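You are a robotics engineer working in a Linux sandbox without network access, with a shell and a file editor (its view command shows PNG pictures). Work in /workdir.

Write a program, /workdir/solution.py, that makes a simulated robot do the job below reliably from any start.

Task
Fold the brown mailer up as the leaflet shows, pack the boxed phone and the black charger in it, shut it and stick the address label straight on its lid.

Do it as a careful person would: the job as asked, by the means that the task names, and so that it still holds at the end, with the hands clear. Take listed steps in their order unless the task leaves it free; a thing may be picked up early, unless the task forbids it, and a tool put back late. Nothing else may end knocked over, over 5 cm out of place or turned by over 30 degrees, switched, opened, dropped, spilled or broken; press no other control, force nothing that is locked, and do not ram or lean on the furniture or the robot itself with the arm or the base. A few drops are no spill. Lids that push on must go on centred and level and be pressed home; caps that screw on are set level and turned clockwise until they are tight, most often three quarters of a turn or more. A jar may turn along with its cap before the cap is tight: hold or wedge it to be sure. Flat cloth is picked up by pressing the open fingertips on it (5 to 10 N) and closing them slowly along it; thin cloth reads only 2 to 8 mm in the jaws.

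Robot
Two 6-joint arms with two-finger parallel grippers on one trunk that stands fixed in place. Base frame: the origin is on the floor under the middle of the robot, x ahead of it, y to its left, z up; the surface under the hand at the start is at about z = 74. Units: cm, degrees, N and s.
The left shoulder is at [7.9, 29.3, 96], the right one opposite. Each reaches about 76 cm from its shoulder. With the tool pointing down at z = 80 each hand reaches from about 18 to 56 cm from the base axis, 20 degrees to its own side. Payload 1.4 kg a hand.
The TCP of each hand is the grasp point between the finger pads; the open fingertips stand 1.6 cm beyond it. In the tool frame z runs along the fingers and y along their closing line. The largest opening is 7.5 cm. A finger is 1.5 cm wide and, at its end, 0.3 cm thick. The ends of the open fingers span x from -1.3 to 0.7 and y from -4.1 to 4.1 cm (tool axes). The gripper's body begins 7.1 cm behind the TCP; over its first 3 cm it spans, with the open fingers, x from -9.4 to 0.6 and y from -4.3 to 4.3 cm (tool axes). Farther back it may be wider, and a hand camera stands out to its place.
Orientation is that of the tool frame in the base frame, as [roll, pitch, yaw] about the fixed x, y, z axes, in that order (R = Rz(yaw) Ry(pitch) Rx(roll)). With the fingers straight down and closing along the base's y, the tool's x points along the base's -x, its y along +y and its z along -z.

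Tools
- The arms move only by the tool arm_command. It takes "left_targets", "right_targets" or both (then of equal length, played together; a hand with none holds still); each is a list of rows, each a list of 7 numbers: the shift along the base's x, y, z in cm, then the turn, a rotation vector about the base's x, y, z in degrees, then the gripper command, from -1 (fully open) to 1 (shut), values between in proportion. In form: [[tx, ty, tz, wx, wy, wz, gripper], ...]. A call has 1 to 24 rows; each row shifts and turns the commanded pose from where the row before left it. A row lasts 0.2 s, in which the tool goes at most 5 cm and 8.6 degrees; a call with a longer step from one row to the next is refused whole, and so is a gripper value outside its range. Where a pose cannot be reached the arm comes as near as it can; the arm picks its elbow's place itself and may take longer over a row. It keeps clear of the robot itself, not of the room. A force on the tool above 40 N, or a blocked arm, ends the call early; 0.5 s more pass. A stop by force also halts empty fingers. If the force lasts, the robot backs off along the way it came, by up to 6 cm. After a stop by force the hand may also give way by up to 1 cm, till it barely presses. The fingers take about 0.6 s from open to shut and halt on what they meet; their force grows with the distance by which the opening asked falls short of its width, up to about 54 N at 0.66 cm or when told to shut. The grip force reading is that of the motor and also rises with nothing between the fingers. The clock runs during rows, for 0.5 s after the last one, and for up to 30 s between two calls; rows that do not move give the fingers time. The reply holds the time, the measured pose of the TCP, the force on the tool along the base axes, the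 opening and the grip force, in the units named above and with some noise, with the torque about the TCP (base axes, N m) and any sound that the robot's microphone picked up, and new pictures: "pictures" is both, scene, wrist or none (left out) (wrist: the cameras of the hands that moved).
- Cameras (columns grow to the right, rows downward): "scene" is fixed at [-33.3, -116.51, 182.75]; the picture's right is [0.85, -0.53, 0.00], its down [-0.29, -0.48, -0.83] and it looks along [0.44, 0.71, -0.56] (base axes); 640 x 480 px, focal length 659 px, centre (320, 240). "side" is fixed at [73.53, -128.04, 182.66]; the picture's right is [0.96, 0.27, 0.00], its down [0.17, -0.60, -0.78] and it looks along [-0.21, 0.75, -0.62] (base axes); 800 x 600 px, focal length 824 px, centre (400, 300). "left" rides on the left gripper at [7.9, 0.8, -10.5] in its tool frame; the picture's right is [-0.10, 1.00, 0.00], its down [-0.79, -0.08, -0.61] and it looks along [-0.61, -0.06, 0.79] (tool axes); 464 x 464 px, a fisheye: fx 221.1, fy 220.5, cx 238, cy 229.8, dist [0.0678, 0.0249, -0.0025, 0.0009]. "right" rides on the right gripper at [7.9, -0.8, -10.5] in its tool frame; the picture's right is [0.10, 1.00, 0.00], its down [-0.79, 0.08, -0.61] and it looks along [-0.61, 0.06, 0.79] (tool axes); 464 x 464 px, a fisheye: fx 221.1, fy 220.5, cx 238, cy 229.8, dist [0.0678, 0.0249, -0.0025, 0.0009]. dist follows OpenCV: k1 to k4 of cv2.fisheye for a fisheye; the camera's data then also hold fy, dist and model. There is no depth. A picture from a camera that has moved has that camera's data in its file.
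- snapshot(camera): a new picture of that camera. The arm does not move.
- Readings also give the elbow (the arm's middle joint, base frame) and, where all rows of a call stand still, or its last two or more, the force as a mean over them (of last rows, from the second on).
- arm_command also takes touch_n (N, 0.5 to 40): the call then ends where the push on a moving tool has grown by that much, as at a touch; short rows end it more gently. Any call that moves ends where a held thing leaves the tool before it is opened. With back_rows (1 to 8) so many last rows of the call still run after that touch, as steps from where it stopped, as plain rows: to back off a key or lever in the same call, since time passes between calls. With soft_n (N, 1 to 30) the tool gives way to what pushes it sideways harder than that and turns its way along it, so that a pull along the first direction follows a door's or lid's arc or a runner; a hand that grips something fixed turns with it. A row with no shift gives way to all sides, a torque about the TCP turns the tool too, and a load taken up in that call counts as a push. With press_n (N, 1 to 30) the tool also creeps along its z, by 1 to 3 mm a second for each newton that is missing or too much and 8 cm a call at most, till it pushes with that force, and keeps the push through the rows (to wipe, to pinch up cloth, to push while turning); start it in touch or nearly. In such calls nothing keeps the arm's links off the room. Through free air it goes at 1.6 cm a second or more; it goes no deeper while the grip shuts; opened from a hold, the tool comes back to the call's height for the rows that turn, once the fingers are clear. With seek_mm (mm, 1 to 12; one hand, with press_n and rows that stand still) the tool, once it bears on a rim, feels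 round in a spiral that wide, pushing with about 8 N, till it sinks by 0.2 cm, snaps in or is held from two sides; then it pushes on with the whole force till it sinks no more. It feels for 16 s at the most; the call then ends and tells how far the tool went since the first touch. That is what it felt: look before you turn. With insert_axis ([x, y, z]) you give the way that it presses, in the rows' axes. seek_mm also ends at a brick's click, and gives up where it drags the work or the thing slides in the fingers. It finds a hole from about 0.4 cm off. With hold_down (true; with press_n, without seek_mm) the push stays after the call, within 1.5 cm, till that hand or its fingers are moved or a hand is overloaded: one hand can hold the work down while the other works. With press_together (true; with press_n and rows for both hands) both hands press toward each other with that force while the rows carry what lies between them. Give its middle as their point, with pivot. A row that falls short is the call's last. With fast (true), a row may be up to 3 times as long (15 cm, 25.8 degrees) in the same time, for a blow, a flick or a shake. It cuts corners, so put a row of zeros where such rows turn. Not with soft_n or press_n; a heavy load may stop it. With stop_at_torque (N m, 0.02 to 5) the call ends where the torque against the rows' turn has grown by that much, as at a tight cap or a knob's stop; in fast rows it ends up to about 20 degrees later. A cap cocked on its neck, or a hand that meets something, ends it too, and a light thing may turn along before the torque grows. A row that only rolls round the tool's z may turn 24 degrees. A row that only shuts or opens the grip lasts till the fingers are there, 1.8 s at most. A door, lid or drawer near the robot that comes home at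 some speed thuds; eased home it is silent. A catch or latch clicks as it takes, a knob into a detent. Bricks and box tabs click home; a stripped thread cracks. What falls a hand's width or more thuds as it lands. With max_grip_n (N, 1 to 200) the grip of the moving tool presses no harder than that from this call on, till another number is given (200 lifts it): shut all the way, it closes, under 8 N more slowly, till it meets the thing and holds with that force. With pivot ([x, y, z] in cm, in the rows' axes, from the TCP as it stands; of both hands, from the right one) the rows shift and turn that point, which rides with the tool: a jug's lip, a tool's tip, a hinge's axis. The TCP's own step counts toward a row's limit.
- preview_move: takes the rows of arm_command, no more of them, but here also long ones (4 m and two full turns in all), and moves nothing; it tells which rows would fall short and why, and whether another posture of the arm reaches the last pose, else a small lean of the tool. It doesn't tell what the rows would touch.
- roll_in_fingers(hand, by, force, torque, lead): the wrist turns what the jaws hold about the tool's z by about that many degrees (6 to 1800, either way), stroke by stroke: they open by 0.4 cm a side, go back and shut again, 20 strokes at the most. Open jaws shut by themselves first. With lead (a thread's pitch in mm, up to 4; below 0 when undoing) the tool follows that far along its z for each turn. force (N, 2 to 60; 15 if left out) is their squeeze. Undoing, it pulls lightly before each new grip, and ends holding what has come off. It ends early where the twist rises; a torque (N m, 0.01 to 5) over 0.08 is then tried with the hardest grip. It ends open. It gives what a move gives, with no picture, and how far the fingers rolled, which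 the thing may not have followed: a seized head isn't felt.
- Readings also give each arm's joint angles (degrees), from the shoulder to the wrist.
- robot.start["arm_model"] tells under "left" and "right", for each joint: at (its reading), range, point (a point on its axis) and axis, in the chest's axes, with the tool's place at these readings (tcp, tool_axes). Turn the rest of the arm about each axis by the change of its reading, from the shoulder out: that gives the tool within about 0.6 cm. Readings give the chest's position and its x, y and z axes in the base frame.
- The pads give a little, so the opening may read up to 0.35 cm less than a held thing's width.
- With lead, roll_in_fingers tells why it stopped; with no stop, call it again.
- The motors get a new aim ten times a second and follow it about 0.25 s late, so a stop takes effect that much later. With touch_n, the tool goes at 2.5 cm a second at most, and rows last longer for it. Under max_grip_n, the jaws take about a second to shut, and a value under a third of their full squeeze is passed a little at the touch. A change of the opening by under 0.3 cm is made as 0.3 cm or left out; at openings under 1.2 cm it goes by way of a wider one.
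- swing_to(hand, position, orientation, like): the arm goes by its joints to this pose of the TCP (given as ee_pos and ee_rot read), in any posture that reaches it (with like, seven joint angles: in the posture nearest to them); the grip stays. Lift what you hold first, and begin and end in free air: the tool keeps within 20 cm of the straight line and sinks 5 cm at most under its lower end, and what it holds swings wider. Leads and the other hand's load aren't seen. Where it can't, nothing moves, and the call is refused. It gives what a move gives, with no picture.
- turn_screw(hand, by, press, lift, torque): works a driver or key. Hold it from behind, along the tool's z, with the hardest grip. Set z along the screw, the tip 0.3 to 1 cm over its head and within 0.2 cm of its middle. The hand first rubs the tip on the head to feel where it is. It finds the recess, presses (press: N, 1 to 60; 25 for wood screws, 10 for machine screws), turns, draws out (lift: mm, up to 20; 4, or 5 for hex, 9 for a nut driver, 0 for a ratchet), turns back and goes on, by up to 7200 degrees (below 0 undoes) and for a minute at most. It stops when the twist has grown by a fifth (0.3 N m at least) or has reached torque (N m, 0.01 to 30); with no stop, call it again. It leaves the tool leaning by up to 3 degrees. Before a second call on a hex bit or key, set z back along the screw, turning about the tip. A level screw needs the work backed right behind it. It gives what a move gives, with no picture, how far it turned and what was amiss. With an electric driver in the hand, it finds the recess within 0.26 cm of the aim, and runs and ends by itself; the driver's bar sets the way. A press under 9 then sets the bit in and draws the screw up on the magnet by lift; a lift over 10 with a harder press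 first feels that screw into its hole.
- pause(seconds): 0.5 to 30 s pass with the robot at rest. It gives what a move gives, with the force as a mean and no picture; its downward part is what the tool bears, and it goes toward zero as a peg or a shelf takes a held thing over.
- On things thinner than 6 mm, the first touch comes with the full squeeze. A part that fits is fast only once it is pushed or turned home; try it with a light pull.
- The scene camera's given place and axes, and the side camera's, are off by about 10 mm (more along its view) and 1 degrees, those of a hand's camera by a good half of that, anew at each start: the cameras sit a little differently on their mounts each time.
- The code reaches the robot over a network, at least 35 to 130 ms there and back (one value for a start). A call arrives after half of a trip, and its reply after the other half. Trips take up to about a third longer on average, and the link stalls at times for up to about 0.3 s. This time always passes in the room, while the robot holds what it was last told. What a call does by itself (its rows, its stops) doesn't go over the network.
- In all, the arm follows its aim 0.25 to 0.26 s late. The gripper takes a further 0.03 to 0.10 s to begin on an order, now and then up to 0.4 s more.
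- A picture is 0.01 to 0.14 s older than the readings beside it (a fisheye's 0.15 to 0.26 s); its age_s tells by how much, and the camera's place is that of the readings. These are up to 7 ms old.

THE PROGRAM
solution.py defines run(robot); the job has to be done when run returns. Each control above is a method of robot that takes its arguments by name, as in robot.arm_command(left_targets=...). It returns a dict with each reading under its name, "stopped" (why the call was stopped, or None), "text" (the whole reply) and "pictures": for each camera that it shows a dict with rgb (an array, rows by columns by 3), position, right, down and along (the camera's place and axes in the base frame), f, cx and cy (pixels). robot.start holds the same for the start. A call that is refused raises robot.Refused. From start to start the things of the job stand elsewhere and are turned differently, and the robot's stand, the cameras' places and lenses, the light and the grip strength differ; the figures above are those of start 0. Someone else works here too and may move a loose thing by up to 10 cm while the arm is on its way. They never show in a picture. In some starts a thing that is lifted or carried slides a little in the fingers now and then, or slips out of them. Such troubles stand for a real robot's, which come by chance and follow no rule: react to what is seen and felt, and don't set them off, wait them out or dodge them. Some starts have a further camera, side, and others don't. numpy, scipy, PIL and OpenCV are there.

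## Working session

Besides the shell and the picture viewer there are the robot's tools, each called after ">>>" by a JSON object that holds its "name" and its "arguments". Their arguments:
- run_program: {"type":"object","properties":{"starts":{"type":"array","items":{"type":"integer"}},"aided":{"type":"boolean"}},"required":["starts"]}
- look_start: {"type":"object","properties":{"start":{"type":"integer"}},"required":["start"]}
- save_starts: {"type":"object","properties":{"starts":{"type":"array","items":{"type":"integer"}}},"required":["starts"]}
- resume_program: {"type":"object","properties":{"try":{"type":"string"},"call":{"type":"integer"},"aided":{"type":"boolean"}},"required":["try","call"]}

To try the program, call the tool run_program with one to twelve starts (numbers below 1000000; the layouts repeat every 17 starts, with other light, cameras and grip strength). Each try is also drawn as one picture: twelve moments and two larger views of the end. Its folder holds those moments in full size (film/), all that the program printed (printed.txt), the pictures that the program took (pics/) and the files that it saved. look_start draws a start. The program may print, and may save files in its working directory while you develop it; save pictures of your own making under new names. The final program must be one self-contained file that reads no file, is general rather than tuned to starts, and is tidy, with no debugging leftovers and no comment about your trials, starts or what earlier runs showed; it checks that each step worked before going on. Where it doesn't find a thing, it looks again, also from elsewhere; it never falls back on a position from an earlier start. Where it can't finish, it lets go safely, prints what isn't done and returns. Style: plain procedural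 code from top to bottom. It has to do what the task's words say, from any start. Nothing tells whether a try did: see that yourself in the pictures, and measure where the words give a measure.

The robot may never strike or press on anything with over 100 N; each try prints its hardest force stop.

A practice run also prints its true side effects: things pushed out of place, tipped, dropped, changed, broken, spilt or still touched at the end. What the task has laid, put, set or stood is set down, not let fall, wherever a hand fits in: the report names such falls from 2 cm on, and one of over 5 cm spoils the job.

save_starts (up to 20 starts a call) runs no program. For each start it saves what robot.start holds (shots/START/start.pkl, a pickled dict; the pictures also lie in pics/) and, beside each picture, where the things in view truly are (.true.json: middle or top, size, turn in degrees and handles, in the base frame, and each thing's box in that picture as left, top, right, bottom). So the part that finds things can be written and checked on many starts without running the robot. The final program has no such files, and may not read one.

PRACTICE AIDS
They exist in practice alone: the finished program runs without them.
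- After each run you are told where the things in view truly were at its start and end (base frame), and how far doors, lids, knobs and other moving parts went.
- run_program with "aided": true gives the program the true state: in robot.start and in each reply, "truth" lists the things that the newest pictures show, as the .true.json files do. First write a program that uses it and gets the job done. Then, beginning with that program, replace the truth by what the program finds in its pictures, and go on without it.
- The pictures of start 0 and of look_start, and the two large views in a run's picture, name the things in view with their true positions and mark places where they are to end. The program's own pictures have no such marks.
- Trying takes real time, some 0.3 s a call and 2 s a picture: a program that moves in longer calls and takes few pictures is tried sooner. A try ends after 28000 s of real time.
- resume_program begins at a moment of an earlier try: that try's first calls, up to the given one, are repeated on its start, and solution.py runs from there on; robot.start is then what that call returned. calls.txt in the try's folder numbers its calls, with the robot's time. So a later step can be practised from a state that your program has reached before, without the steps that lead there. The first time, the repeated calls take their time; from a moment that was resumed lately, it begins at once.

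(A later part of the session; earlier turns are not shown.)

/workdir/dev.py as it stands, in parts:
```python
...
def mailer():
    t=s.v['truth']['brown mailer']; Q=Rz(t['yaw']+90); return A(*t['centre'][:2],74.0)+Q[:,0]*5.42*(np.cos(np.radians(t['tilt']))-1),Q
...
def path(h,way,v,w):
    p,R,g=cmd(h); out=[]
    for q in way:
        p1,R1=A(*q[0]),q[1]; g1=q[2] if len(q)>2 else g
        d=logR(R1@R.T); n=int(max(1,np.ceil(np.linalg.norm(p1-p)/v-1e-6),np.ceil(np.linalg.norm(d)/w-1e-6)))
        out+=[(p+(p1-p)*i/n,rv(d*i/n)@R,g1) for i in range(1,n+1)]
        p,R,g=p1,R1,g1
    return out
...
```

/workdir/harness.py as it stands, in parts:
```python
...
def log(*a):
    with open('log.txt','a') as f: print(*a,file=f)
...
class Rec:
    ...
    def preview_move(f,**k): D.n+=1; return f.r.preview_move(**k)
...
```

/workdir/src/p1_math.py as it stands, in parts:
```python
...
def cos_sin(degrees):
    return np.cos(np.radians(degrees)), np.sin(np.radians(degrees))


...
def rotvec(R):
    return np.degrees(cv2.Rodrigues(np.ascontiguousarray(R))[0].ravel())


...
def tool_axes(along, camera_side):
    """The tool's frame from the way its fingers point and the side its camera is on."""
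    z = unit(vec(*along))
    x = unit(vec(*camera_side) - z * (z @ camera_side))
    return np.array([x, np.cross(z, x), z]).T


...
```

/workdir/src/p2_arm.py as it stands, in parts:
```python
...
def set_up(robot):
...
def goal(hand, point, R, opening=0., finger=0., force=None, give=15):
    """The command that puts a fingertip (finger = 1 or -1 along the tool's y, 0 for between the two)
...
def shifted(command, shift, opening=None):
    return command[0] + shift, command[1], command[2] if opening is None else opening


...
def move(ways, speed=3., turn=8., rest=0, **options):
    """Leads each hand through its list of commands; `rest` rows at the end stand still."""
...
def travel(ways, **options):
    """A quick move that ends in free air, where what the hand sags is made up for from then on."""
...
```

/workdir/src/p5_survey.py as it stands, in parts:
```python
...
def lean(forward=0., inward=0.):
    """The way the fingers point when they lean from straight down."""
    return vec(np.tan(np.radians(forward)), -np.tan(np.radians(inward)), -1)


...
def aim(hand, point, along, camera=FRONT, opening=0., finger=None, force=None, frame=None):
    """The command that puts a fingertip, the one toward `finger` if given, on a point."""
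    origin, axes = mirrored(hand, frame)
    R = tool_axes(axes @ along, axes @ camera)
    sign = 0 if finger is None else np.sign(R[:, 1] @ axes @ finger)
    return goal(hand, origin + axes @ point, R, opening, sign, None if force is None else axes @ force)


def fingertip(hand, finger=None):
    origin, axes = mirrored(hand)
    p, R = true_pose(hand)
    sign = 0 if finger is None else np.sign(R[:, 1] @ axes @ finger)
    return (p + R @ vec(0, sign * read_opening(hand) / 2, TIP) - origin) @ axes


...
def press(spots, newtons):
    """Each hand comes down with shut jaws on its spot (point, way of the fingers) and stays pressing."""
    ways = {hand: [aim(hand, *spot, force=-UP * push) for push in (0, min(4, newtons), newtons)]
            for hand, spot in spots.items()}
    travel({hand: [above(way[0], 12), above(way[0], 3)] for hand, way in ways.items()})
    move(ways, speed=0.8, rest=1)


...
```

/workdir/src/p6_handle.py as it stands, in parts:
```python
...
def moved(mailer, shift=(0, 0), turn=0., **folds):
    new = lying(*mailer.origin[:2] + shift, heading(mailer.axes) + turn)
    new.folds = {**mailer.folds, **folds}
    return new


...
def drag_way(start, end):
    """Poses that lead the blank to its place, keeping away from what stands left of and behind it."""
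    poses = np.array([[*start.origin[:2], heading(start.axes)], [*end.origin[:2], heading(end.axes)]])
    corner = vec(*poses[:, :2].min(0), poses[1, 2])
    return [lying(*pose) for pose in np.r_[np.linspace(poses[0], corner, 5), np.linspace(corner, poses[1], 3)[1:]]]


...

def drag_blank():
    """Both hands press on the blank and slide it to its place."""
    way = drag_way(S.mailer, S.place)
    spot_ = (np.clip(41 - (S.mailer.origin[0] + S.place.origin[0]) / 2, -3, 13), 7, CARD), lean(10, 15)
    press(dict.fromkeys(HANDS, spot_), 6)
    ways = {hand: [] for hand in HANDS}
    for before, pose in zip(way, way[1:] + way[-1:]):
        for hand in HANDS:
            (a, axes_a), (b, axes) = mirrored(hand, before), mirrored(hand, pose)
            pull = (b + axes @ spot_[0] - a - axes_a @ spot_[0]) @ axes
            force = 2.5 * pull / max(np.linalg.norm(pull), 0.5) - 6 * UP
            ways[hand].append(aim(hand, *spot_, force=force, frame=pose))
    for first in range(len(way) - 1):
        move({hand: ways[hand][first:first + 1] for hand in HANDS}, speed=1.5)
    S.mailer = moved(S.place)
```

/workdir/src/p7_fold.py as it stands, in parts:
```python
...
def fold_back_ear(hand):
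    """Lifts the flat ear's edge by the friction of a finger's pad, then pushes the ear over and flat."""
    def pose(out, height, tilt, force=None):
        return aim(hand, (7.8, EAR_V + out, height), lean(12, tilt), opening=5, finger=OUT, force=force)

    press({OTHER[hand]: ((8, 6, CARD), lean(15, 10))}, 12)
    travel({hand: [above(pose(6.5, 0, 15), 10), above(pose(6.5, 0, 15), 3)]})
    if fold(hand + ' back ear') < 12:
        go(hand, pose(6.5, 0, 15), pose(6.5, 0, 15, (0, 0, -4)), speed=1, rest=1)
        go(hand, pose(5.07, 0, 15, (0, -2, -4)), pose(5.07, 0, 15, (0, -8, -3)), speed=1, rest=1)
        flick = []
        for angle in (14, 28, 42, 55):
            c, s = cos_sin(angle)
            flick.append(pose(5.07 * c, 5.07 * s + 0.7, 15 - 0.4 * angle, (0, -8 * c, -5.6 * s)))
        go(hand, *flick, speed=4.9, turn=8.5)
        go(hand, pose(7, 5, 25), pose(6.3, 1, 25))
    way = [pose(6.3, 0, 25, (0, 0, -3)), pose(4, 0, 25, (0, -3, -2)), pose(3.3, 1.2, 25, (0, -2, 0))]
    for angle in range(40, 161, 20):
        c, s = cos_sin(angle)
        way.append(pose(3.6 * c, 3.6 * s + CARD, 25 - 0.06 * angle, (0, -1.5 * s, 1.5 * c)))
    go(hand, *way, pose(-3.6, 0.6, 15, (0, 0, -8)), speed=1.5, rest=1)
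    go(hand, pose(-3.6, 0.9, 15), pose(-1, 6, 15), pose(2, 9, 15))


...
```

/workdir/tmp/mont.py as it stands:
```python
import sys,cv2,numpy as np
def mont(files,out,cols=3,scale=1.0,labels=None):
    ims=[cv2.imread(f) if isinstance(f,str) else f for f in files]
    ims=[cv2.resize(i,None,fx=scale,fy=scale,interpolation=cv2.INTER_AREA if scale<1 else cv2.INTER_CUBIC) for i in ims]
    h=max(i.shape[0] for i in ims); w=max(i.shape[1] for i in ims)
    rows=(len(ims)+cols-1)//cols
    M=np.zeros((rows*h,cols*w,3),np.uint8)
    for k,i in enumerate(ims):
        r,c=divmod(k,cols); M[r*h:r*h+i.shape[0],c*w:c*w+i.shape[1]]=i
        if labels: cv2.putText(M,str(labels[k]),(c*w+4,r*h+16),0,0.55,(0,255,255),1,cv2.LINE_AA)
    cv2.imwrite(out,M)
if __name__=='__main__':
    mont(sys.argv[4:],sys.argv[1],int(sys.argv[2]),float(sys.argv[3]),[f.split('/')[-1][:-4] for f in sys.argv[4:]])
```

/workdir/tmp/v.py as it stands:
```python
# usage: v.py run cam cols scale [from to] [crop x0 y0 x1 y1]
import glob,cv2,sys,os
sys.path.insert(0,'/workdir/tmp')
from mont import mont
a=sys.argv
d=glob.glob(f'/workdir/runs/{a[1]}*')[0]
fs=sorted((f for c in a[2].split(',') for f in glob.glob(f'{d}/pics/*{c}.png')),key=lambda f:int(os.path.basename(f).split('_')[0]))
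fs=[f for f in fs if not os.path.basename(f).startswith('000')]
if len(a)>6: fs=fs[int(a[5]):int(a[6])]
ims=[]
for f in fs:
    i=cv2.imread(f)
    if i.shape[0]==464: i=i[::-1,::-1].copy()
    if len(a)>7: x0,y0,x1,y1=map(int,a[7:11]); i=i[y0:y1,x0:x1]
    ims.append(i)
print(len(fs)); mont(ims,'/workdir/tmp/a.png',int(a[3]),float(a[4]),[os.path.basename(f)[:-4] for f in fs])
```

```bash
cd /workdir; cat runs/084_start19/log.txt | cut -c1-220; python tmp/v.py 084 side 4 1.0 2 14 230 130 560 420
```

```text
resumed 3 0.0
== 3 fold the left back ear @134
#135 fold_back_ear:17>press:50 L[-2.2 15.9 18.7] w0.0 F[1 0 1] R[8.1 5.9 3.7] w0.0 F[ 0 -1 1]    M(31.8,-2.3,-1,t0) 
#137 fold_back_ear:17>press:51 L[-2.2 15.9 18.7] w0.0 F[1 0 0] R[7.8 6.4 0.3] w0.0 F[-2 -2 17]    M(31.8,-2.3,-1,t0) 
#139 fold_back_ear:18 L[ 7.9 13.6 4. ] w5.0 F[0 1 1] R[7.8 6.3 0.3] w0.0 F[-2 0 17]    M(31.8,-2.3,-1,t0) 
#141 fold_back_ear:20 L[ 7.5 13.8 0.7] w5.0 F[ 0 -1 5] R[7.8 6.3 0.3] w0.0 F[-1 -1 17]    M(31.8,-2.3,-1,t0) 
#143 fold_back_ear:21 L[ 7.3 11.8 0.9] w5.0 F[1 8 4] R[7.8 6.4 0.3] w0.0 F[-2 -1 17]    M(31.8,-2.3,-1,t0) 
#145 fold_back_ear:26 L[7.4 9.4 4.3] w5.0 F[-3 6 3] R[7.8 6.3 0.3] w0.0 F[-2 -1 16]    M(31.8,-2.3,-1,t0) lbe=60
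#147 fold_back_ear:27 L[ 7.9 13.8 2.4] w5.0 F[0 0 2] R[7.8 6.3 0.3] w0.0 F[-2 -2 17]    M(31.8,-2.3,-1,t0) lbe=27
#149 fold_back_ear:32 L[ 7.3 14.  1.2] w5.0 F[0 0 7] R[7.8 6.3 0.3] w0.0 F[-1 -1 16]    M(31.8,-2.3,-1,t0) lbe=27
#151 fold_back_ear:32 L[ 7.3 13.1 1.2] w5.0 F[-2 5 8] R[7.8 6.3 0.3] w0.0 F[-2 -1 17]    M(31.8,-2.3,-1,t0) lbe=27
#153 fold_back_ear:32 L[ 7.2 10.6 1.6] w5.0 F[1 1 0] R[7.8 6.3 0.3] w0.0 F[-2 0 18]    M(31.8,-2.3,-1,t0) lbe=30
#155 fold_back_ear:32 L[ 7.2 10.  2.3] w5.0 F[ 2 0 -3] R[7.8 6.3 0.3] w0.0 F[-1 -1 16]    M(31.8,-2.3,-1,t0) lbe=41
#157 fold_back_ear:32 L[7.3 9. 3.6] w5.0 F[ 1 1 -1] R[7.8 6.3 0.3] w0.0 F[-2 -1 17]    M(31.8,-2.3,-1,t0) lbe=60
#159 fold_back_ear:32 L[7.2 6.9 4.3] w5.0 F[-3 3 0] R[7.8 6.3 0.3] w0.0 F[-1 -1 17]    M(31.8,-2.3,-1,t0) lbe=95
#161 fold_back_ear:32 L[7.2 4.6 3.2] w5.0 F[-3 4 2] R[7.8 6.3 0.3] w0.0 F[-2 -1 17]    M(31.8,-2.3,-1,t0) lbe=142
#163 fold_back_ear:32 L[7.1 4. 1.5] w5.0 F[-2 2 2] R[7.8 6.3 0.3] w0.0 F[-2 -2 16]    M(31.8,-2.3,-1,t0) lbe=172
#165 fold_back_ear:32 L[7.1 4. 1.4] w5.0 F[-2 3 11] R[7.8 6.3 0.3] w0.0 F[-2 -1 16]    M(31.8,-2.3,-1,t0) lbe=172
#167 fold_back_ear:32 L[7.1 4. 1.4] w5.0 F[-2 1 12] R[7.8 6.3 0.3] w0.0 F[ 0 0 17]    M(31.8,-2.3,-1,t0) lbe=172
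#169 fold_back_ear:33 L[7.7 9. 8.9] w5.0 F[ 2 -2 -2] R[7.8 6.3 0.3] w0.0 F[-2 -2 18]    M(31.8,-2.3,-1,t0) lbe=97
#171 look:52>rise:43 L[ 7.3 9.2 13.1] w5.0 F[ 2 0 -1] R[ 7.4 6.7 12.9] w0.0 F[-1 0 -2]    
#172 back_ear_stands:38>look:54 L[-3.1 17. 18.6] w0.0 F[ 2 -1 0] R[-3. 17.2 18.6] w0.0 F[1 2 1]    M(31.7,-2.3,-1,t0) lbe=97
   LOOK 32.2,-2.2,-0 z-0.1 m0.75 lbe=97 | T M(31.7,-2.3,-1,t0) lbe=97
   done cpu 1s M(31.7,-2.3,-1,t0) lbe=97
12
```

View /workdir/tmp/a.png

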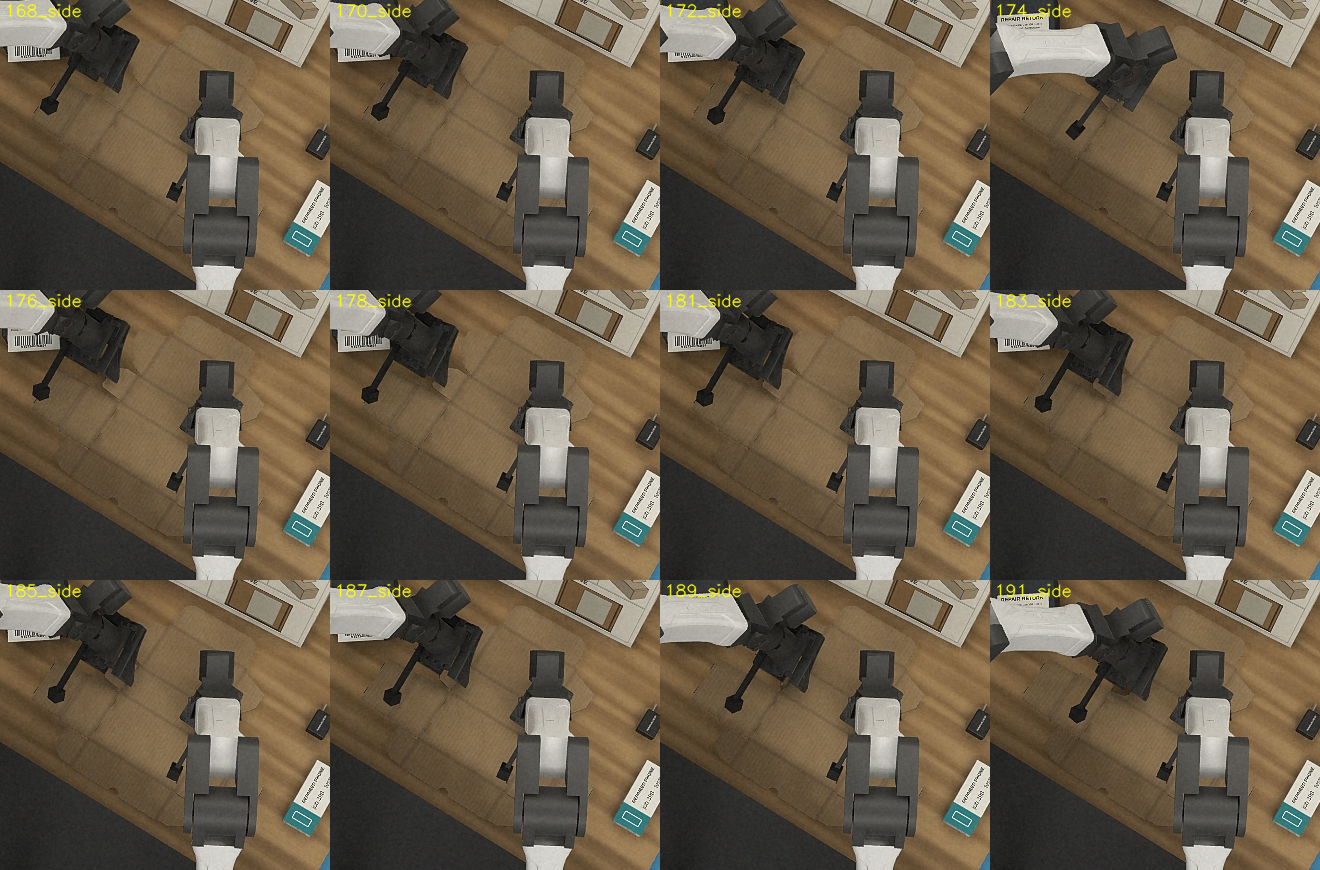

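```bash
cd /workdir; python - <<'E'
p='src/p7_fold.py'; s=open(p).read()
s=s.replace("way = [pose(6.3, 0, 25, (0, 0, -3)), pose(4, 0, 25, (0, -3, -2)), pose(3.3, 1.2, 25, (0, -2, 0))]",
"way = [pose(6.3, 0.3, 25), pose(4.2, 0.5, 25), pose(3.3, 1.2, 25, (0, -2, 0))]")
open(p,'w').write(s)
p='src/p6_handle.py'; s=open(p).read()
i=s.index('def drag_blank():')
s=s[:i]+'''def drag_blank():
    """Both hands press on the blank and slide it to its place, pulling harder as they lag."""
    point, along = vec(np.clip(41 - (S.mailer.origin[0] + S.place.origin[0]) / 2, -3, 13), 7, CARD), lean(10, 15)
    press(dict.fromkeys(HANDS, (point, along)), 6)
    pull = {hand: -6 * UP for hand in HANDS}
    for pose in drag_way(S.mailer, S.place)[1:] + [S.place] * 6:
        S.mailer = moved(pose)
        move({hand: [aim(hand, point, along, force=pull[hand])] for hand in HANDS}, speed=1.5)
        lag = {hand: (point - fingertip(hand)) * (1, 1, 0) for hand in HANDS}
        if pose is S.place and max(map(np.linalg.norm, lag.values())) < 0.3:
            break
        pull = {hand: np.clip(pull[hand] + 2 * lag[hand], -7, 7) for hand in HANDS}
'''
open(p,'w').write(s)
E
cat > tmp/l.sh <<'E'
#!/bin/bash
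# compact log summary: l.sh RUNprefix
for d in /workdir/runs/$1*; do echo "-- $(basename $d)"; grep -E '^==|LOOK|rouble|TROUBLE|STOP|SHORT|NOTE' $d/log.txt | sed 's/  */ /g' | cut -c1-${2:-230}; done
E
chmod +x tmp/l.sh
cat > solution.py <<'E'
import sys; sys.path.insert(0,'/workdir')
import harness
def run(robot): harness.run(robot, until=6, film=(5,6))
E
```

```text
(no output)
```

>>> {"name": "run_program", "arguments": {"starts": [34,19], "aided": true}}

```text
start 34: the program ran to its end; ended at 212 s after 157 calls; force stops 0; side effects: none; picture: runs/085_start34/film.png
truly, at the start (base frame, cm): brown mailer middle [36.8, 4.6, 74.1], turned -67.0 degrees; boxed phone middle [41.8, -31.6, 74.8], turned -22.0 degrees; brown mailer inside top [37.1, 4.8, 74.3], turned -67.0 degrees; black charger middle [25.6, -16.5, 75.0], turned -101.0 degrees; address label middle [35.1, 44.9, 81.5], turned -98.0 degrees; brown mailer right front ear middle [33.5, -9.6, 74.1], turned to -0.0 degrees (shut 90.0, open 0.0); brown mailer left outer wall middle [31.7, 16.7, 74.1], turned to -0.0 degrees (shut 90.0, open 0.0); brown mailer left front ear middle [24.3, 12.3, 74.1], turned to -0.0 degrees (shut 90.0, open 0.0); brown mailer left wall top middle [30.3, 20.0, 74.1], turned to 0.0 degrees (shut 90.0, open 0.0); brown mailer left inner wall middle [29.0, 23.3, 74.1], turned to 0.0 degrees (shut 90.0, open 0.0); brown mailer right outer wall middle [41.8, -7.5, 74.1], turned to -0.0 degrees (shut 90.0, open 0.0); brown mailer front wall middle [28.8, 1.3, 74.1], turned to 0.0 degrees (shut 90.0, open 0.0); brown mailer left back ear middle [40.0, 18.9, 74.1], turned to 0.0 degrees (shut 90.0, open 0.0); brown mailer right wall top middle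 [43.2, -10.8, 74.1], turned to 0.0 degrees (shut 90.0, open 0.0); brown mailer right inner wall middle [44.6, -14.0, 74.1], turned to 0.0 degrees (shut 90.0, open 0.0); brown mailer back wall middle [44.8, 8.0, 74.1], turned to -0.0 degrees (shut 90.0, open 0.0)
truly, at the end (base frame, cm): brown mailer middle [35.3, -0.3, 74.2], turned -82.0 degrees; boxed phone middle [36.9, -31.8, 74.8], turned 0.0 degrees; brown mailer inside top [35.7, -0.3, 74.3], turned -82.0 degrees; black charger middle [48.9, -24.7, 75.0], turned -180.0 degrees; address label middle [35.1, 44.9, 81.5], turned -98.0 degrees; brown mailer left wall top middle [32.9, 16.2, 74.2], turned to -0.0 degrees (shut 90.0, open 0.0); brown mailer left inner wall middle [32.4, 19.7, 74.2], turned to -0.0 degrees (shut 90.0, open 0.0); brown mailer right wall top middle [37.7, -16.8, 74.2], turned to -0.0 degrees (shut 90.0, open 0.0); brown mailer left outer wall middle [33.4, 12.6, 74.2], turned to 0.0 degrees (shut 90.0, open 0.0); brown mailer right outer wall middle [37.2, -13.3, 74.2], turned to 0.0 degrees (shut 90.0, open 0.0); brown mailer right front ear middle [28.6, -13.3, 74.2], turned to 0.0 degrees (shut 90.0, open 0.0); brown mailer right inner wall middle [38.3, -20.3, 74.2], turned to -0.0 degrees (shut 90.0, open 0.0); brown mailer left back ear middle [42.0, 12.7, 74.2], turned to 0.3 degrees (shut 90.0, open 0.0); brown mailer left front ear middle [25.2, 10.2, 74.2], turned to 0.0 degrees (shut 90.0, open 0.0); brown mailer right back ear middle [45.5, -10.8, 74.2], turned to 0.1 degrees (shut 90.0, open 0.0); brown mailer front wall middle [26.8, -1.6, 74.2], turned to 0.2 degrees (shut 90.0, open 0.0)
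truly, parts that move: brown mailer right front ear turns from 90 (shut) to 0 (open) degrees: -0 at the start, -0 to -0 on the way, 0 at the end; brown mailer left outer wall turns from 90 (shut) to 0 (open) degrees: -0 at the start, -0 to 0.2 on the way, 0 at the end; brown mailer left front ear turns from 90 (shut) to 0 (open) degrees: -0 at the start, -0 to -0 on the way, 0 at the end; brown mailer left wall top turns from 90 (shut) to 0 (open) degrees: 0 at the start, 0 to 0 on the way, -0 at the end; brown mailer left inner wall turns from 90 (shut) to 0 (open) degrees: 0 at the start, 0 to 0 on the way, -0 at the end; brown mailer right outer wall turns from 90 (shut) to 0 (open) degrees: -0 at the start, -0 to 0.1 on the way, 0 at the end; brown mailer front wall turns from 90 (shut) to 0 (open) degrees: 0 at the start, 0 to 0.2 on the way, 0.2 at the end; brown mailer left back ear turns from 90 (shut) to 0 (open) degrees: 0 at the start, 0 to 0.3 on the way, 0.3 at the end
TROUBLE slide the blank to its place it failed four times
end slide the blank to its place M(35.3,-0.3,8,t0)

start 19: the program ran to its end; ended at 314 s after 246 calls; force stops 0; side effects: none; picture: runs/085_start19/film.png
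truly, at the start (base frame, cm): brown mailer middle [29.8, 4.7, 74.1], turned -93.0 degrees; boxed phone middle [43.1, -32.0, 74.8], turned 93.0 degrees; brown mailer inside top [30.2, 4.7, 74.3], turned -93.0 degrees; black charger middle [24.7, -30.6, 75.0], turned 38.0 degrees; address label middle [39.6, 27.2, 81.5], turned -55.0 degrees; brown mailer right inner wall middle [28.8, -15.5, 74.1], turned to 0.0 degrees (shut 90.0, open 0.0); brown mailer right wall top middle [29.0, -12.0, 74.1], turned to 0.0 degrees (shut 90.0, open 0.0); brown mailer right back ear middle [37.7, -7.6, 74.1], turned to 0.0 degrees (shut 90.0, open 0.0); brown mailer front wall middle [21.1, 5.1, 74.1], turned to 0.0 degrees (shut 90.0, open 0.0); brown mailer right outer wall middle [29.2, -8.4, 74.1], turned to -0.0 degrees (shut 90.0, open 0.0); brown mailer right lid wing middle [46.4, -7.2, 74.1], turned to 0.0 degrees (shut 90.0, open 0.0); brown mailer left front ear middle [21.8, 17.0, 74.1], turned to -0.0 degrees (shut 90.0, open 0.0); brown mailer left outer wall middle [30.4, 17.8, 74.1], turned to -0.0 degrees (shut 90.0, open 0.0); brown mailer back wall middle [38.4, 4.3, 74.1], turned to -0.0 degrees (shut 90.0, open 0.0); brown mailer right front ear middle [20.7, -6.8, 74.1], turned to -0.0 degrees (shut 90.0, open 0.0); brown mailer left wall top middle [30.5, 21.4, 74.1], turned to 0.0 degrees (shut 90.0, open 0.0)
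truly, at the end (base frame, cm): brown mailer middle [33.3, -5.3, 75.8], turned -89.0 degrees; boxed phone middle [47.6, -31.1, 74.8], turned 0.0 degrees; brown mailer inside top [33.8, -5.3, 75.8], turned -89.0 degrees; black charger middle [36.0, -34.0, 75.0], turned 3.0 degrees; address label middle [39.6, 27.2, 81.5], turned -55.0 degrees; brown mailer right front ear middle [25.4, -17.3, 78.3], turned to 0.0 degrees (shut 90.0, open 0.0); brown mailer left front ear middle [25.1, 6.5, 78.3], turned to 0.0 degrees (shut 90.0, open 0.0); brown mailer right wall top middle [33.6, -22.0, 75.9], turned to -0.0 degrees (shut 90.0, open 0.0); brown mailer right outer wall middle [33.5, -18.4, 75.8], turned to 1.1 degrees (shut 90.0, open 0.0); brown mailer left wall top middle [33.2, 11.4, 75.9], turned to -0.0 degrees (shut 90.0, open 0.0); brown mailer right inner wall middle [33.6, -25.5, 75.9], turned to -0.0 degrees (shut 90.0, open 0.0); brown mailer left inner wall middle [33.2, 14.9, 76.0], turned to 0.0 degrees (shut 90.0, open 0.0); brown mailer left outer wall middle [33.2, 7.8, 75.8], turned to 1.1 degrees (shut 90.0, open 0.0); brown mailer right back ear middle [41.7, -14.7, 76.6], turned to 90.5 degrees (shut 90.0, open 0.0); brown mailer left back ear middle [41.5, 4.2, 76.6], turned to 92.1 degrees (shut 90.0, open 0.0); brown mailer front wall middle [25.1, -5.4, 78.3], turned to 0.3 degrees (shut 90.0, open 0.0)
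truly, parts that move: brown mailer right inner wall turns from 90 (shut) to 0 (open) degrees: 0 at the start, 0 to 0 on the way, -0 at the end; brown mailer right wall top turns from 90 (shut) to 0 (open) degrees: 0 at the start, 0 to 0 on the way, -0 at the end; brown mailer right back ear turns from 90 (shut) to 0 (open) degrees: 0 at the start, 0 to 172 on the way, 90.5 at the end; brown mailer front wall turns from 90 (shut) to 0 (open) degrees: 0 at the start, 0 to 0.3 on the way, 0.3 at the end; brown mailer right outer wall turns from 90 (shut) to 0 (open) degrees: -0 at the start, -0 to 1.1 on the way, 1.1 at the end; brown mailer right lid wing turns from 90 (shut) to 0 (open) degrees: 0 at the start, 0 to 0.6 on the way, 0.6 at the end; brown mailer left front ear turns from 90 (shut) to 0 (open) degrees: -0 at the start, -0 to -0 on the way, 0 at the end; brown mailer left outer wall turns from 90 (shut) to 0 (open) degrees: -0 at the start, -0 to 1.3 on the way, 1.1 at the end
Trouble trying to fold the front wall: stopped in row 14 (left hand): the arm was blocked (arm near the robot's body); the commanded pose is now the measured one
Trouble trying to fold the front wall: stopped in row 14 (left hand): the arm was blocked (arm near the robot's body); the commanded pose is now the measured one
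Trouble trying to fold the front wall: stopped in row 14 (left hand): the arm was blocked (arm near the robot's body); the commanded pose is now the measured one
Trouble trying to fold the front wall: stopped in row 14 (left hand): the arm was blocked (arm near the robot's body); the commanded pose is now the measured one
TROUBLE fold the front wall it failed four times
end fold the front wall M(33.3,-5.3,1,t17) bw=17 lbe=92 rbe=90
```

```bash
cd /workdir; sed -n '/^== 2/,$p' runs/085_start34/log.txt | head -42 | cut -c1-160; sed -n '/^== 2/,$p' runs/085_start19/log.txt | head -75 | sed 's/  */ /g' | cut -c1-200
```

```text
== 2 slide the blank to its place @85
#86 drag_blank:202>press:50 L[4.3 6.9 3.7] w0.0 F[0 0 2] R[4.2 7. 3.4] w0.0 F[0 0 1]    
#87 drag_blank:202>press:51 L[4. 7.2 0.2] w0.0 F[-1 0 7] R[4.1 7. 0.4] w0.0 F[0 0 7]    
#88 drag_blank:206 L[3.5 8.5 0.2] w0.0 F[-3 4 12] R[5.1 5.8 0.5] w0.0 F[4 4 6]    
#89 drag_blank:206 L[3.4 8. 0.3] w0.0 F[-2 5 11] R[4.7 6.4 0.4] w0.0 F[5 4 7]    
#90 drag_blank:206 L[4.3 6.3 0.5] w0.0 F[-1 2 1] R[4.2 6.9 0.3] w0.0 F[5 4 8]    
#91 drag_blank:206 L[4.6 6.4 0.4] w0.0 F[-4 3 4] R[4.2 6.3 0.2] w0.0 F[4 3 8]    
#92 drag_blank:206 L[4.5 6.5 0.3] w0.0 F[-3 2 4] R[4.1 6.3 0.2] w0.0 F[3 5 9]    
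#93 drag_blank:206 L[4.4 6.5 0.3] w0.0 F[-1 0 4] R[3.9 6.6 0.2] w0.0 F[3 5 9]    
#94 drag_blank:206 L[4.4 6.6 0.3] w0.0 F[-2 0 5] R[3.9 6.6 0.2] w0.0 F[2 7 9]    
#95 drag_blank:206 L[4.4 6.6 0.3] w0.0 F[ 2 -1 6] R[3.8 6.8 0.2] w0.0 F[4 6 7]    
#96 drag_blank:206 L[4.3 6.6 0.3] w0.0 F[ 3 -3 6] R[3.8 6.8 0.2] w0.0 F[ 4 5 10]    
#97 drag_blank:206 L[4.3 6.7 0.2] w0.0 F[ 5 -3 6] R[3.9 6.8 0.2] w0.0 F[1 6 9]    
#98 drag_blank:206 L[4.3 6.8 0.2] w0.0 F[ 3 -3 8] R[3.9 6.8 0.2] w0.0 F[1 6 8]    
#99 drag_blank:206 L[4.2 6.8 0.2] w0.0 F[ 2 -3 7] R[3.9 6.9 0.2] w0.0 F[2 6 7]    
#100 look:52>rise:43 L[ 3.7 6.9 13.2] w0.0 F[-3 1 -1] R[ 3.4 6.9 13.1] w0.0 F[-1 0 -1]    
#101 blank_in_place:23>look:54 L[-2.9 16.6 18.7] w0.0 F[ 2 -1 1] R[-3. 16.7 18.8] w0.0 F[2 1 1]    
   LOOK 36.4,1.1,13 z0.0 m0.69  | T M(36.3,1.1,13,t0) 
#104 drag_blank:202>press:50 L[4.3 7. 3.7] w0.0 F[1 0 1] R[4.4 7.3 3.6] w0.0 F[0 0 0]    
#105 drag_blank:202>press:51 L[4.3 7.2 0.3] w0.0 F[0 0 7] R[4.2 7.2 0.4] w0.0 F[-1 0 8]    
#106 drag_blank:206 L[3.9 7.6 0.3] w0.0 F[0 2 8] R[4.7 6.8 0.4] w0.0 F[2 1 8]    
#107 drag_blank:206 L[3.5 7.9 0.3] w0.0 F[-4 5 9] R[5.1 6.4 0.4] w0.0 F[3 0 8]    
#108 drag_blank:206 L[3.4 7.9 0.3] w0.0 F[-5 4 7] R[5. 6.3 0.3] w0.0 F[4 2 6]    
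#109 drag_blank:206 L[6.2 5.5 0.6] w0.0 F[-3 2 1] R[4.6 6.6 0.3] w0.0 F[4 3 9]    
#110 drag_blank:206 L[5.4 5.8 0.4] w0.0 F[ 1 -1 4] R[3.9 7. 0.2] w0.0 F[3 2 8]    
#111 drag_blank:206 L[4.9 6.1 0.3] w0.0 F[ 2 -4 5] R[3.7 7. 0.2] w0.0 F[1 2 9]    
#112 drag_blank:206 L[4.8 6.3 0.3] w0.0 F[ 4 -4 6] R[3.7 7. 0.2] w0.0 F[0 1 9]    
#113 drag_blank:206 L[4.7 6.4 0.2] w0.0 F[ 5 -5 6] R[3.8 7. 0.3] w0.0 F[0 3 8]    
#114 drag_blank:206 L[4.6 6.5 0.2] w0.0 F[ 5 -4 8] R[3.9 7. 0.3] w0.0 F[1 3 7]    
#115 drag_blank:206 L[4.3 6.8 0.2] w0.0 F[ 6 -6 10] R[3.9 7. 0.3] w0.0 F[-3 2 8]    
#116 drag_blank:206 L[4.3 6.8 0.2] w0.0 F[ 4 -5 8] R[4. 7. 0.3] w0.0 F[-3 3 8]    
#117 drag_blank:206 L[4.2 6.9 0.2] w0.0 F[ 4 -6 7] R[4. 7. 0.3] w0.0 F[-2 3 7]    
#118 look:52>rise:43 L[ 3.7 6.9 13.1] w0.0 F[-1 0 -2] R[ 3.6 7. 12.8] w0.0 F[-1 0 -2]    
#119 blank_in_place:23>look:54 L[-3.2 16.6 18.7] w0.0 F[ 2 -1 0] R[-3.1 16.6 18.6] w0.0 F[1 1 1]    
   LOOK 35.8,0.1,9 z0.0 m0.72  | T M(35.8,0.1,10,t0) 
#122 drag_blank:202>press:50 L[4.9 7.1 3.5] w0.0 F[1 0 1] R[4.5 7.2 3.7] w0.0 F[0 0 1]    
#123 drag_blank:202>press:51 L[4.6 7.3 0.3] w0.0 F[0 1 7] R[4.5 7.1 0.3] w0.0 F[-1 0 7]    
#124 drag_blank:206 L[4.2 7.5 0.3] w0.0 F[0 0 7] R[4.8 6.9 0.3] w0.0 F[4 1 7]    
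#125 drag_blank:206 L[4. 7.6 0.3] w0.0 F[-3 4 8] R[5.1 6.7 0.3] w0.0 F[4 0 8]    
#126 drag_blank:206 L[3.7 7.6 0.3] w0.0 F[-6 5 10] R[5.3 6.6 0.3] w0.0 F[4 2 8]    
#127 drag_blank:206 L[5. 6.8 0.5] w0.0 F[-2 0 1] R[5.1 6.7 0.3] w0.0 F[3 1 7]    
#128 drag_blank:206 L[5.6 6.2 0.4] w0.0 F[-5 1 3] R[4.4 6.8 0.3] w0.0 F[4 2 6]    
== 2 slide the blank to its place @85
#86 drag_blank:202>press:50 L[9.9 7. 3.7] w0.0 F[ 1 -1 1] R[9.5 6.9 3.6] w0.0 F[0 1 0] 
#87 drag_blank:202>press:51 L[9.4 7.2 0.3] w0.0 F[0 1 6] R[9.4 7.1 0.4] w0.0 F[-2 -1 8] 
#88 drag_blank:206 L[9.3 8.8 0.3] w0.0 F[-2 6 11] R[9.3 5.4 0.4] w0.0 F[1 4 6] 
#89 drag_blank:206 L[9.4 7.3 0.5] w0.0 F[-2 4 6] R[9.6 6.5 0.4] w0.0 F[1 4 7] 
#90 drag_blank:206 L[9.4 6.8 0.5] w0.0 F[0 4 7] R[9.6 6.8 0.3] w0.0 F[-1 3 9] 
#91 drag_blank:206 L[9.5 6.8 0.5] w0.0 F[-2 3 4] R[9.5 6.9 0.3] w0.0 F[2 4 7] 
#92 drag_blank:206 L[8.4 6.4 0.5] w0.0 F[-3 3 6] R[8.3 7.5 0.3] w0.0 F[-4 2 9] 
#93 drag_blank:206 L[8.5 6.2 0.5] w0.0 F[0 0 4] R[7.7 7.9 0.2] w0.0 F[-5 1 12] 
#94 drag_blank:206 L[10.4 6.6 0.5] w0.0 F[-2 0 4] R[9.6 8. 0.4] w0.0 F[-5 -1 9] 
#95 drag_blank:206 L[10.5 6.7 0.5] w0.0 F[ 0 -1 4] R[10. 7.8 0.4] w0.0 F[-3 -1 6] 
#96 drag_blank:206 L[10.5 6.7 0.5] w0.0 F[ 3 -3 6] R[9.9 7.6 0.4] w0.0 F[-4 -3 6] 
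#97 drag_blank:206 L[10.2 6.7 0.4] w0.0 F[ 5 -3 7] R[9.9 7.5 0.4] w0.0 F[-1 -4 8] 
#98 drag_blank:206 L[10. 6.8 0.4] w0.0 F[ 3 -2 7] R[9.8 7.4 0.4] w0.0 F[-2 -4 5] 
#99 drag_blank:206 L[9.5 7. 0.3] w0.0 F[ 4 -1 8] R[9.8 6.8 0.4] w0.0 F[-4 -6 8] 
#100 look:52>rise:43 L[ 8.9 7.6 13. ] w0.0 F[ 0 0 -1] R[ 9.2 7. 12.9] w0.0 F[ 0 0 -2] 
#101 blank_in_place:23>look:54 L[-2.8 16.8 18.8] w0.0 F[ 2 -1 0] R[-2.8 16.9 18.7] w0.0 F[2 1 1] 
 LOOK 33.2,-2.4,-0 z-0.1 m0.75 | T M(32.8,-2.4,-1,t0) 
 done cpu 1s M(32.8,-2.4,-1,t0) 
== 3 fold the left back ear @104
#105 fold_back_ear:17>press:50 R[7.7 6.2 3.6] w0.0 F[ 1 -1 1] 
#106 fold_back_ear:17>press:51 R[7.7 6.2 0.3] w0.0 F[-2 -1 16] 
#107 fold_back_ear:18 L[ 7.8 13.4 4.1] w5.0 F[-1 0 1] 
#108 fold_back_ear:20 L[ 7.7 13.7 0.8] w5.0 F[-1 0 5] 
#109 fold_back_ear:21 L[ 7.4 11.8 1. ] w5.0 F[-2 7 2] 
#110 fold_back_ear:26 L[7.5 9.1 4.5] w5.0 F[1 2 5] 
#111 fold_back_ear:27 L[ 8. 13.8 2.4] w5.0 F[ 0 -1 2] 
#112 fold_back_ear:32 L[7.1 4.1 1.4] w5.0 F[-1 2 11] 
#113 fold_back_ear:33 L[7.7 8.9 9. ] w5.0 F[ 4 -2 0] 
#114 look:52>rise:43 L[ 7.3 9.2 13.1] w5.0 F[ 0 0 -1] R[ 7.4 6.3 13.3] w0.0 F[ 1 1 -2] 
#115 back_ear_stands:38>look:54 L[-3.1 17. 18.8] w0.0 F[ 1 -2 0] R[-2.6 17.2 19. ] w0.0 F[2 1 1] 
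 LOOK 33.2,-2.3,-0 z-0.1 m0.74 lbe=92 | T M(32.8,-2.4,-1,t0) lbe=93
 done cpu 1s M(32.8,-2.4,-1,t0) lbe=93
== 4 fold the right back ear @118
#119 fold_back_ear:17>press:50 L[8. 6. 3.7] w0.0 F[0 0 0] 
#120 fold_back_ear:17>press:51 L[7.8 6.1 0.4] w0.0 F[ 0 0 15] 
#121 fold_back_ear:18 R[ 8. 13.5 3.9] w5.0 F[0 0 2] 
#122 fold_back_ear:20 R[ 7.6 13.7 0.7] w5.0 F[-2 0 6] 
#123 fold_back_ear:21 R[ 7.4 11.7 0.8] w5.0 F[-2 -8 6] 
#124 fold_back_ear:26 R[7.5 9.3 4.3] w5.0 F[-4 -6 4] 
#125 fold_back_ear:27 R[ 7.7 13.9 1.9] w5.0 F[-1 -1 2] 
#126 fold_back_ear:32 R[7.1 3.9 1.4] w5.0 F[-2 -2 12] 
#127 fold_back_ear:33 R[7.7 9.1 8.9] w5.0 F[3 1 0] 
#128 look:52>rise:43 L[ 7.5 6.6 13.1] w0.0 F[ 2 -1 0] R[ 7.3 9.1 13.1] w5.0 F[ 0 0 -2] 
#129 back_ear_stands:38>look:54 L[-2.4 16.8 18.8] w0.0 F[ 1 -1 0] R[-2.8 16.5 18.6] w0.0 F[3 1 1] 
 LOOK 33.2,-2.3,-0 z-0.0 m0.72 lbe=92 rbe=93 | T M(32.7,-2.3,-1,t0) lbe=92 rbe=93
 done cpu 1s M(32.7,-2.3,-1,t0) lbe=92 rbe=93
== 5 crease the back wall @132
#133 crease_back_wall:70>turn_back_wall:50 L[-2.4 16.8 18.8] w0.0 F[ 2 -1 0] R[ 8.3 9.8 10. ] w4.5 F[ 0 -2 0] M(32.7,-2.3,-1,t0) lbe=92 rbe=93
#135 crease_back_wall:70>turn_back_wall:51 L[-2.4 16.8 18.8] w0.0 F[0 0 1] R[8.5 9.4 3.3] w4.5 F[-2 -1 0] M(32.7,-2.3,-1,t0) lbe=92 rbe=93
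#137 crease_back_wall:70>turn_back_wall:52 L[-2.4 16.8 18.8] w0.0 F[ 1 -1 0] R[8.5 9.4 3.2] w0.2 F[-4 -2 1] M(32.8,-2.1,-1,t0) lbe=92 rbe=91
#139 crease_back_wall:70>turn_back_wall:56 L[-2.4 16.9 18.8] w0.0 F[ 2 -1 0] R[4.6 9.5 4.3] w0.2 F[1 0 4] M(32.7,-2.2,-1,t0) bw=52 lbe=92 rbe=89
#141 crease_back_wall:71 L[-2.4 16.9 18.8] w0.0 F[ 1 -2 0] R[7.1 9.6 4. ] w0.2 F[-2 -2 0] M(32.6,-2.3,-1,t2) bw=20 lbe=92 rbe=91
#143 crease_back_wall:72>let_go:61 L[-2.4 16.9 18.8] w0.0 F[ 2 -1 0] R[7.1 9.5 4. ] w0.2 F[1 1 0] M(32.6,-2.3,-1,t2) bw=20 lbe=92 rbe=91
#145 crease_back_wall:72>let_go:62 L[-2.4 16.9 18.8] w0.0 F[ 1 -2 1] R[7.1 9.5 4. ] w4.0 F[0 0 1] M(32.6,-2.3,-1,t0) bw=20 lbe=92 rbe=91
#147 crease_back_wall:72>let_go:63 L[-2.4 16.9 18.8] w0.0 F[ 2 -1 1] R[ 4.6 9.8 12. ] w4.0 F[ 0 -1 -2] M(32.6,-2.3,-1,t0) bw=20 lbe=92 rbe=91
#149 look:52>rise:43 L[-2.5 17. 18.7] w0.0 F[ 0 -1 0] R[ 4. 10.1 13.4] w4.0 F[-1 -1 -2] 
#150 back_wall_creased:76>look:54 L[-3. 17.1 18.7] w0.0 F[ 2 -1 1] R[-3.2 17.1 19. ] w0.0 F[2 1 1] M(32.6,-2.3,-1,t0) bw=20 lbe=92 rbe=91
 LOOK 33.0,-2.2,-0 z-0.0 m0.74 b=20 lbe=92 rbe=93 | T M(32.6,-2.3,-1,t0) bw=20 lbe=92 rbe=91
 done cpu 1s M(32.6,-2.3,-1,t0) bw=20 lbe=92 rbe=91
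== 6 fold the front wall @154
#155 fold_front_wall:107>press:50 L[-2.9 17.1 18.7] w0.0 F[ 2 -1 1] R[8.8 0.5 3.4] w0.0 F[-1 -1 1] M(32.6,-2.3,-1,t0) bw=20 lbe=92 rbe=91
#157 fold_front_wall:107>press:51 L[-2.9 17.1 18.7] w0.0 F[ 0 -1 1] R[8.5 0.5 0.5] w0.0 F[-2 0 5] M(33.0,-2.3,-1,t20) bw=20 lbe=92 rbe=91
#159 fold_front_wall:108 L[-10.5 3.9 13.1] w6.0 F[ 0 0 -1] R[8.6 0.4 0.6] w0.0 F[ 0 0 -1] STOP stopped in row 14 (left hand): the arm was blocked (arm near the robot's body); the comman M(33.0,-2.2,-1
Trouble trying to fold the front wall: stopped in row 14 (left hand): the arm was blocked (arm near the robot's body); the commanded pose is now the measured one
#161 back_off:45>let_go:61 L[-10.5 3.9 13.1] w6.0 F[ 0 0 -1] R[8.6 0.4 0.6] w0.0 F[-1 1 0] M(33.0,-2.2,-1,t20) bw=20 lbe=92 rbe=91
#163 back_off:45>let_go:62 L[-10.4 3.9 13.1] w4.0 F[0 0 0] R[8.6 0.4 0.6] w0.0 F[0 0 1] M(33.0,-2.2,-1,t20) bw=20 lbe=92 rbe=91
#165 back_off:45>let_go:63 L[-12.3 6.6 21.1] w4.0 F[ 2 -1 -2] R[8.6 0.4 0.6] w0.0 F[0 0 0] M(33.0,-2.2,-1,t20) bw=20 lbe=92 rbe=91
#167 back_off:45>let_go:61 L[-12.3 6.6 21.1] w4.0 F[ 1 0 -2] R[8.6 0.4 0.6] w0.0 F[0 0 0] M(33.0,-2.2,-1,t20) bw=20 lbe=92 rbe=91
#169 back_off:45>let_go:62 L[-12.3 6.6 21.2] w4.0 F[ 0 0 -2] R[ 8.8 -0.5 1.5] w4.0 F[-1 0 4] M(33.1,-3.1,0,t19) bw=19 lbe=92 rbe=91
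#171 back_off:45>let_go:63 L[-12.3 6.6 21.2] w4.0 F[ 1 0 -1] R[7.5 3. 8.4] w4.0 F[ 0 0 -1] M(33.0,-3.1,0,t19) bw=19 lbe=92 rbe=91
#173 look:52>rise:43 L[-12.2 6.4 21.3] w4.0 F[-1 1 -1] R[ 7.2 3. 13.2] w4.0 F[ 0 -1 -2] 
#174 front_wall_stands:126>look:54 L[-3. 16.8 19.4] w0.0 F[-2 1 -1] R[-2.9 16.8 18.9] w0.0 F[2 1 2] M(33.0,-3.1,0,t19) bw=19 lbe=92 rbe=91
 LOOK 33.3,-3.1,-0 z-0.0 m0.75 b=18 lbe=92 rbe=92 | T M(33.0,-3.1,0,t19) bw=19 lbe=92 rbe=91
#178 fold_front_wall:107>press:50 L[-3.1 17.7 19.4] w0.0 F[-2 0 -2] R[8.8 0.9 3.8] w0.0 F[0 0 0] M(33.0,-3.1,0,t19) bw=19 lbe=92 rbe=91
```

```bash
cd /workdir; cat > solution.py <<'E'
import sys; sys.path.insert(0,'/workdir')
import harness, pickle
from harness import *
def run(robot):
    set_up(robot); rng=np.random.default_rng(1); out=[]; h='left'
    travel({'right':[aim('right',(36,35,20),lean(10,0),frame=ROOM)]})
    for i in range(260):
        az=rng.choice([180,90,90,135,-90,45]); cam=(*cos_sin(az),0)
        z=rng.uniform(3,26); y=rng.uniform(-12,40); al=lean(rng.uniform(-10,45),rng.uniform(-15,55))
        R=tool_axes(al,cam); w=rng.choice([0,6])
        try: a=goal(h,vec(40,y,74+z),R,w,give=1)
        except Trouble: continue
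        way=[a]+[shifted(a,vec(-1.2*k,0,0)) for k in range(1,24)]
        prev=S.command[h]; rows=[]
        for b in way: rows.append([*map(float,b[0]-prev[0]),*map(float,rotvec(b[1]@prev[1].T)),float(1-2*w/7.5)]); prev=b
        r=robot.preview_move(left_targets=rows); out.append((way,r['text']))
    pickle.dump((out,S.arm),open('prev.pkl','wb'))
    print(out[0][1][:900]); print(out[1][1][:500])
E
```

```text
(no output)
```

>>> {"name": "run_program", "arguments": {"starts": [34]}}

```text
start 34: the program ran to its end; ended at 33 s after 213 calls; force stops 0; side effects: none; picture: runs/086_start34/film.png
truly, at the start (base frame, cm): brown mailer middle [36.8, 4.6, 74.1], turned -67.0 degrees; boxed phone middle [41.8, -31.6, 74.8], turned -22.0 degrees; brown mailer inside top [37.1, 4.8, 74.3], turned -67.0 degrees; black charger middle [25.6, -16.5, 75.0], turned -101.0 degrees; address label middle [35.1, 44.9, 81.5], turned -98.0 degrees; brown mailer right front ear middle [33.5, -9.6, 74.1], turned to -0.0 degrees (shut 90.0, open 0.0); brown mailer left outer wall middle [31.7, 16.7, 74.1], turned to -0.0 degrees (shut 90.0, open 0.0); brown mailer left front ear middle [24.3, 12.3, 74.1], turned to -0.0 degrees (shut 90.0, open 0.0); brown mailer left wall top middle [30.3, 20.0, 74.1], turned to 0.0 degrees (shut 90.0, open 0.0); brown mailer left inner wall middle [29.0, 23.3, 74.1], turned to 0.0 degrees (shut 90.0, open 0.0); brown mailer right outer wall middle [41.8, -7.5, 74.1], turned to -0.0 degrees (shut 90.0, open 0.0); brown mailer front wall middle [28.8, 1.3, 74.1], turned to 0.0 degrees (shut 90.0, open 0.0); brown mailer left back ear middle [40.0, 18.9, 74.1], turned to 0.0 degrees (shut 90.0, open 0.0); brown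 mailer right wall top middle [43.2, -10.8, 74.1], turned to 0.0 degrees (shut 90.0, open 0.0); brown mailer right inner wall middle [44.6, -14.0, 74.1], turned to 0.0 degrees (shut 90.0, open 0.0); brown mailer back wall middle [44.8, 8.0, 74.1], turned to -0.0 degrees (shut 90.0, open 0.0)
truly, at the end (base frame, cm): brown mailer middle [36.8, 4.6, 74.1], turned -67.0 degrees; boxed phone middle [41.8, -31.6, 74.8], turned -22.0 degrees; brown mailer inside top [37.1, 4.8, 74.3], turned -67.0 degrees; black charger middle [25.6, -16.5, 75.0], turned -101.0 degrees; address label middle [35.1, 44.9, 81.5], turned -98.0 degrees; brown mailer left outer wall middle [31.7, 16.7, 74.1], turned to -0.0 degrees (shut 90.0, open 0.0); brown mailer left front ear middle [24.3, 12.3, 74.1], turned to -0.0 degrees (shut 90.0, open 0.0); brown mailer left wall top middle [30.3, 20.0, 74.1], turned to 0.0 degrees (shut 90.0, open 0.0); brown mailer left inner wall middle [29.0, 23.3, 74.1], turned to 0.0 degrees (shut 90.0, open 0.0); brown mailer left back ear middle [40.0, 18.9, 74.1], turned to 0.0 degrees (shut 90.0, open 0.0); brown mailer front wall middle [28.8, 1.3, 74.1], turned to 0.0 degrees (shut 90.0, open 0.0); brown mailer back wall middle [44.8, 8.0, 74.1], turned to -0.0 degrees (shut 90.0, open 0.0); brown mailer left lid wing middle [48.3, 21.5, 74.1], turned to 0.0 degrees (shut 90.0, open 0.0); key mat middle [41.9, -59.5, 78.7], turned -90.0 degrees; brown mailer lid middle [52.6, 11.2, 74.1], turned to -0.0 degrees (shut 90.0, open 0.0); brown mailer right inner wall middle [44.6, -14.0, 74.1], turned to 0.0 degrees (shut 90.0, open 0.0)
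truly, parts that move: brown mailer right front ear turns from 90 (shut) to 0 (open) degrees: -0 at the start, -0 to -0 on the way, -0 at the end; brown mailer left outer wall turns from 90 (shut) to 0 (open) degrees: -0 at the start, -0 to -0 on the way, -0 at the end; brown mailer left front ear turns from 90 (shut) to 0 (open) degrees: -0 at the start, -0 to -0 on the way, -0 at the end; brown mailer left wall top turns from 90 (shut) to 0 (open) degrees: 0 at the start, 0 to 0 on the way, 0 at the end; brown mailer left inner wall turns from 90 (shut) to 0 (open) degrees: 0 at the start, 0 to 0 on the way, 0 at the end; brown mailer right outer wall turns from 90 (shut) to 0 (open) degrees: -0 at the start, -0 to -0 on the way, -0 at the end; brown mailer front wall turns from 90 (shut) to 0 (open) degrees: 0 at the start, 0 to 0 on the way, 0 at the end; brown mailer left back ear turns from 90 (shut) to 0 (open) degrees: 0 at the start, 0 to 0 on the way, 0 at the end
left hand would fall short: row 24 (row 24: the arm would meet the robot's body; short by 0.7 cm and 0.0 degrees; no clear posture reaches the last pose from here; it does with the tool turned by [1.0, 15.0, -1.0] degrees about the base axes)
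every row is in reach
```

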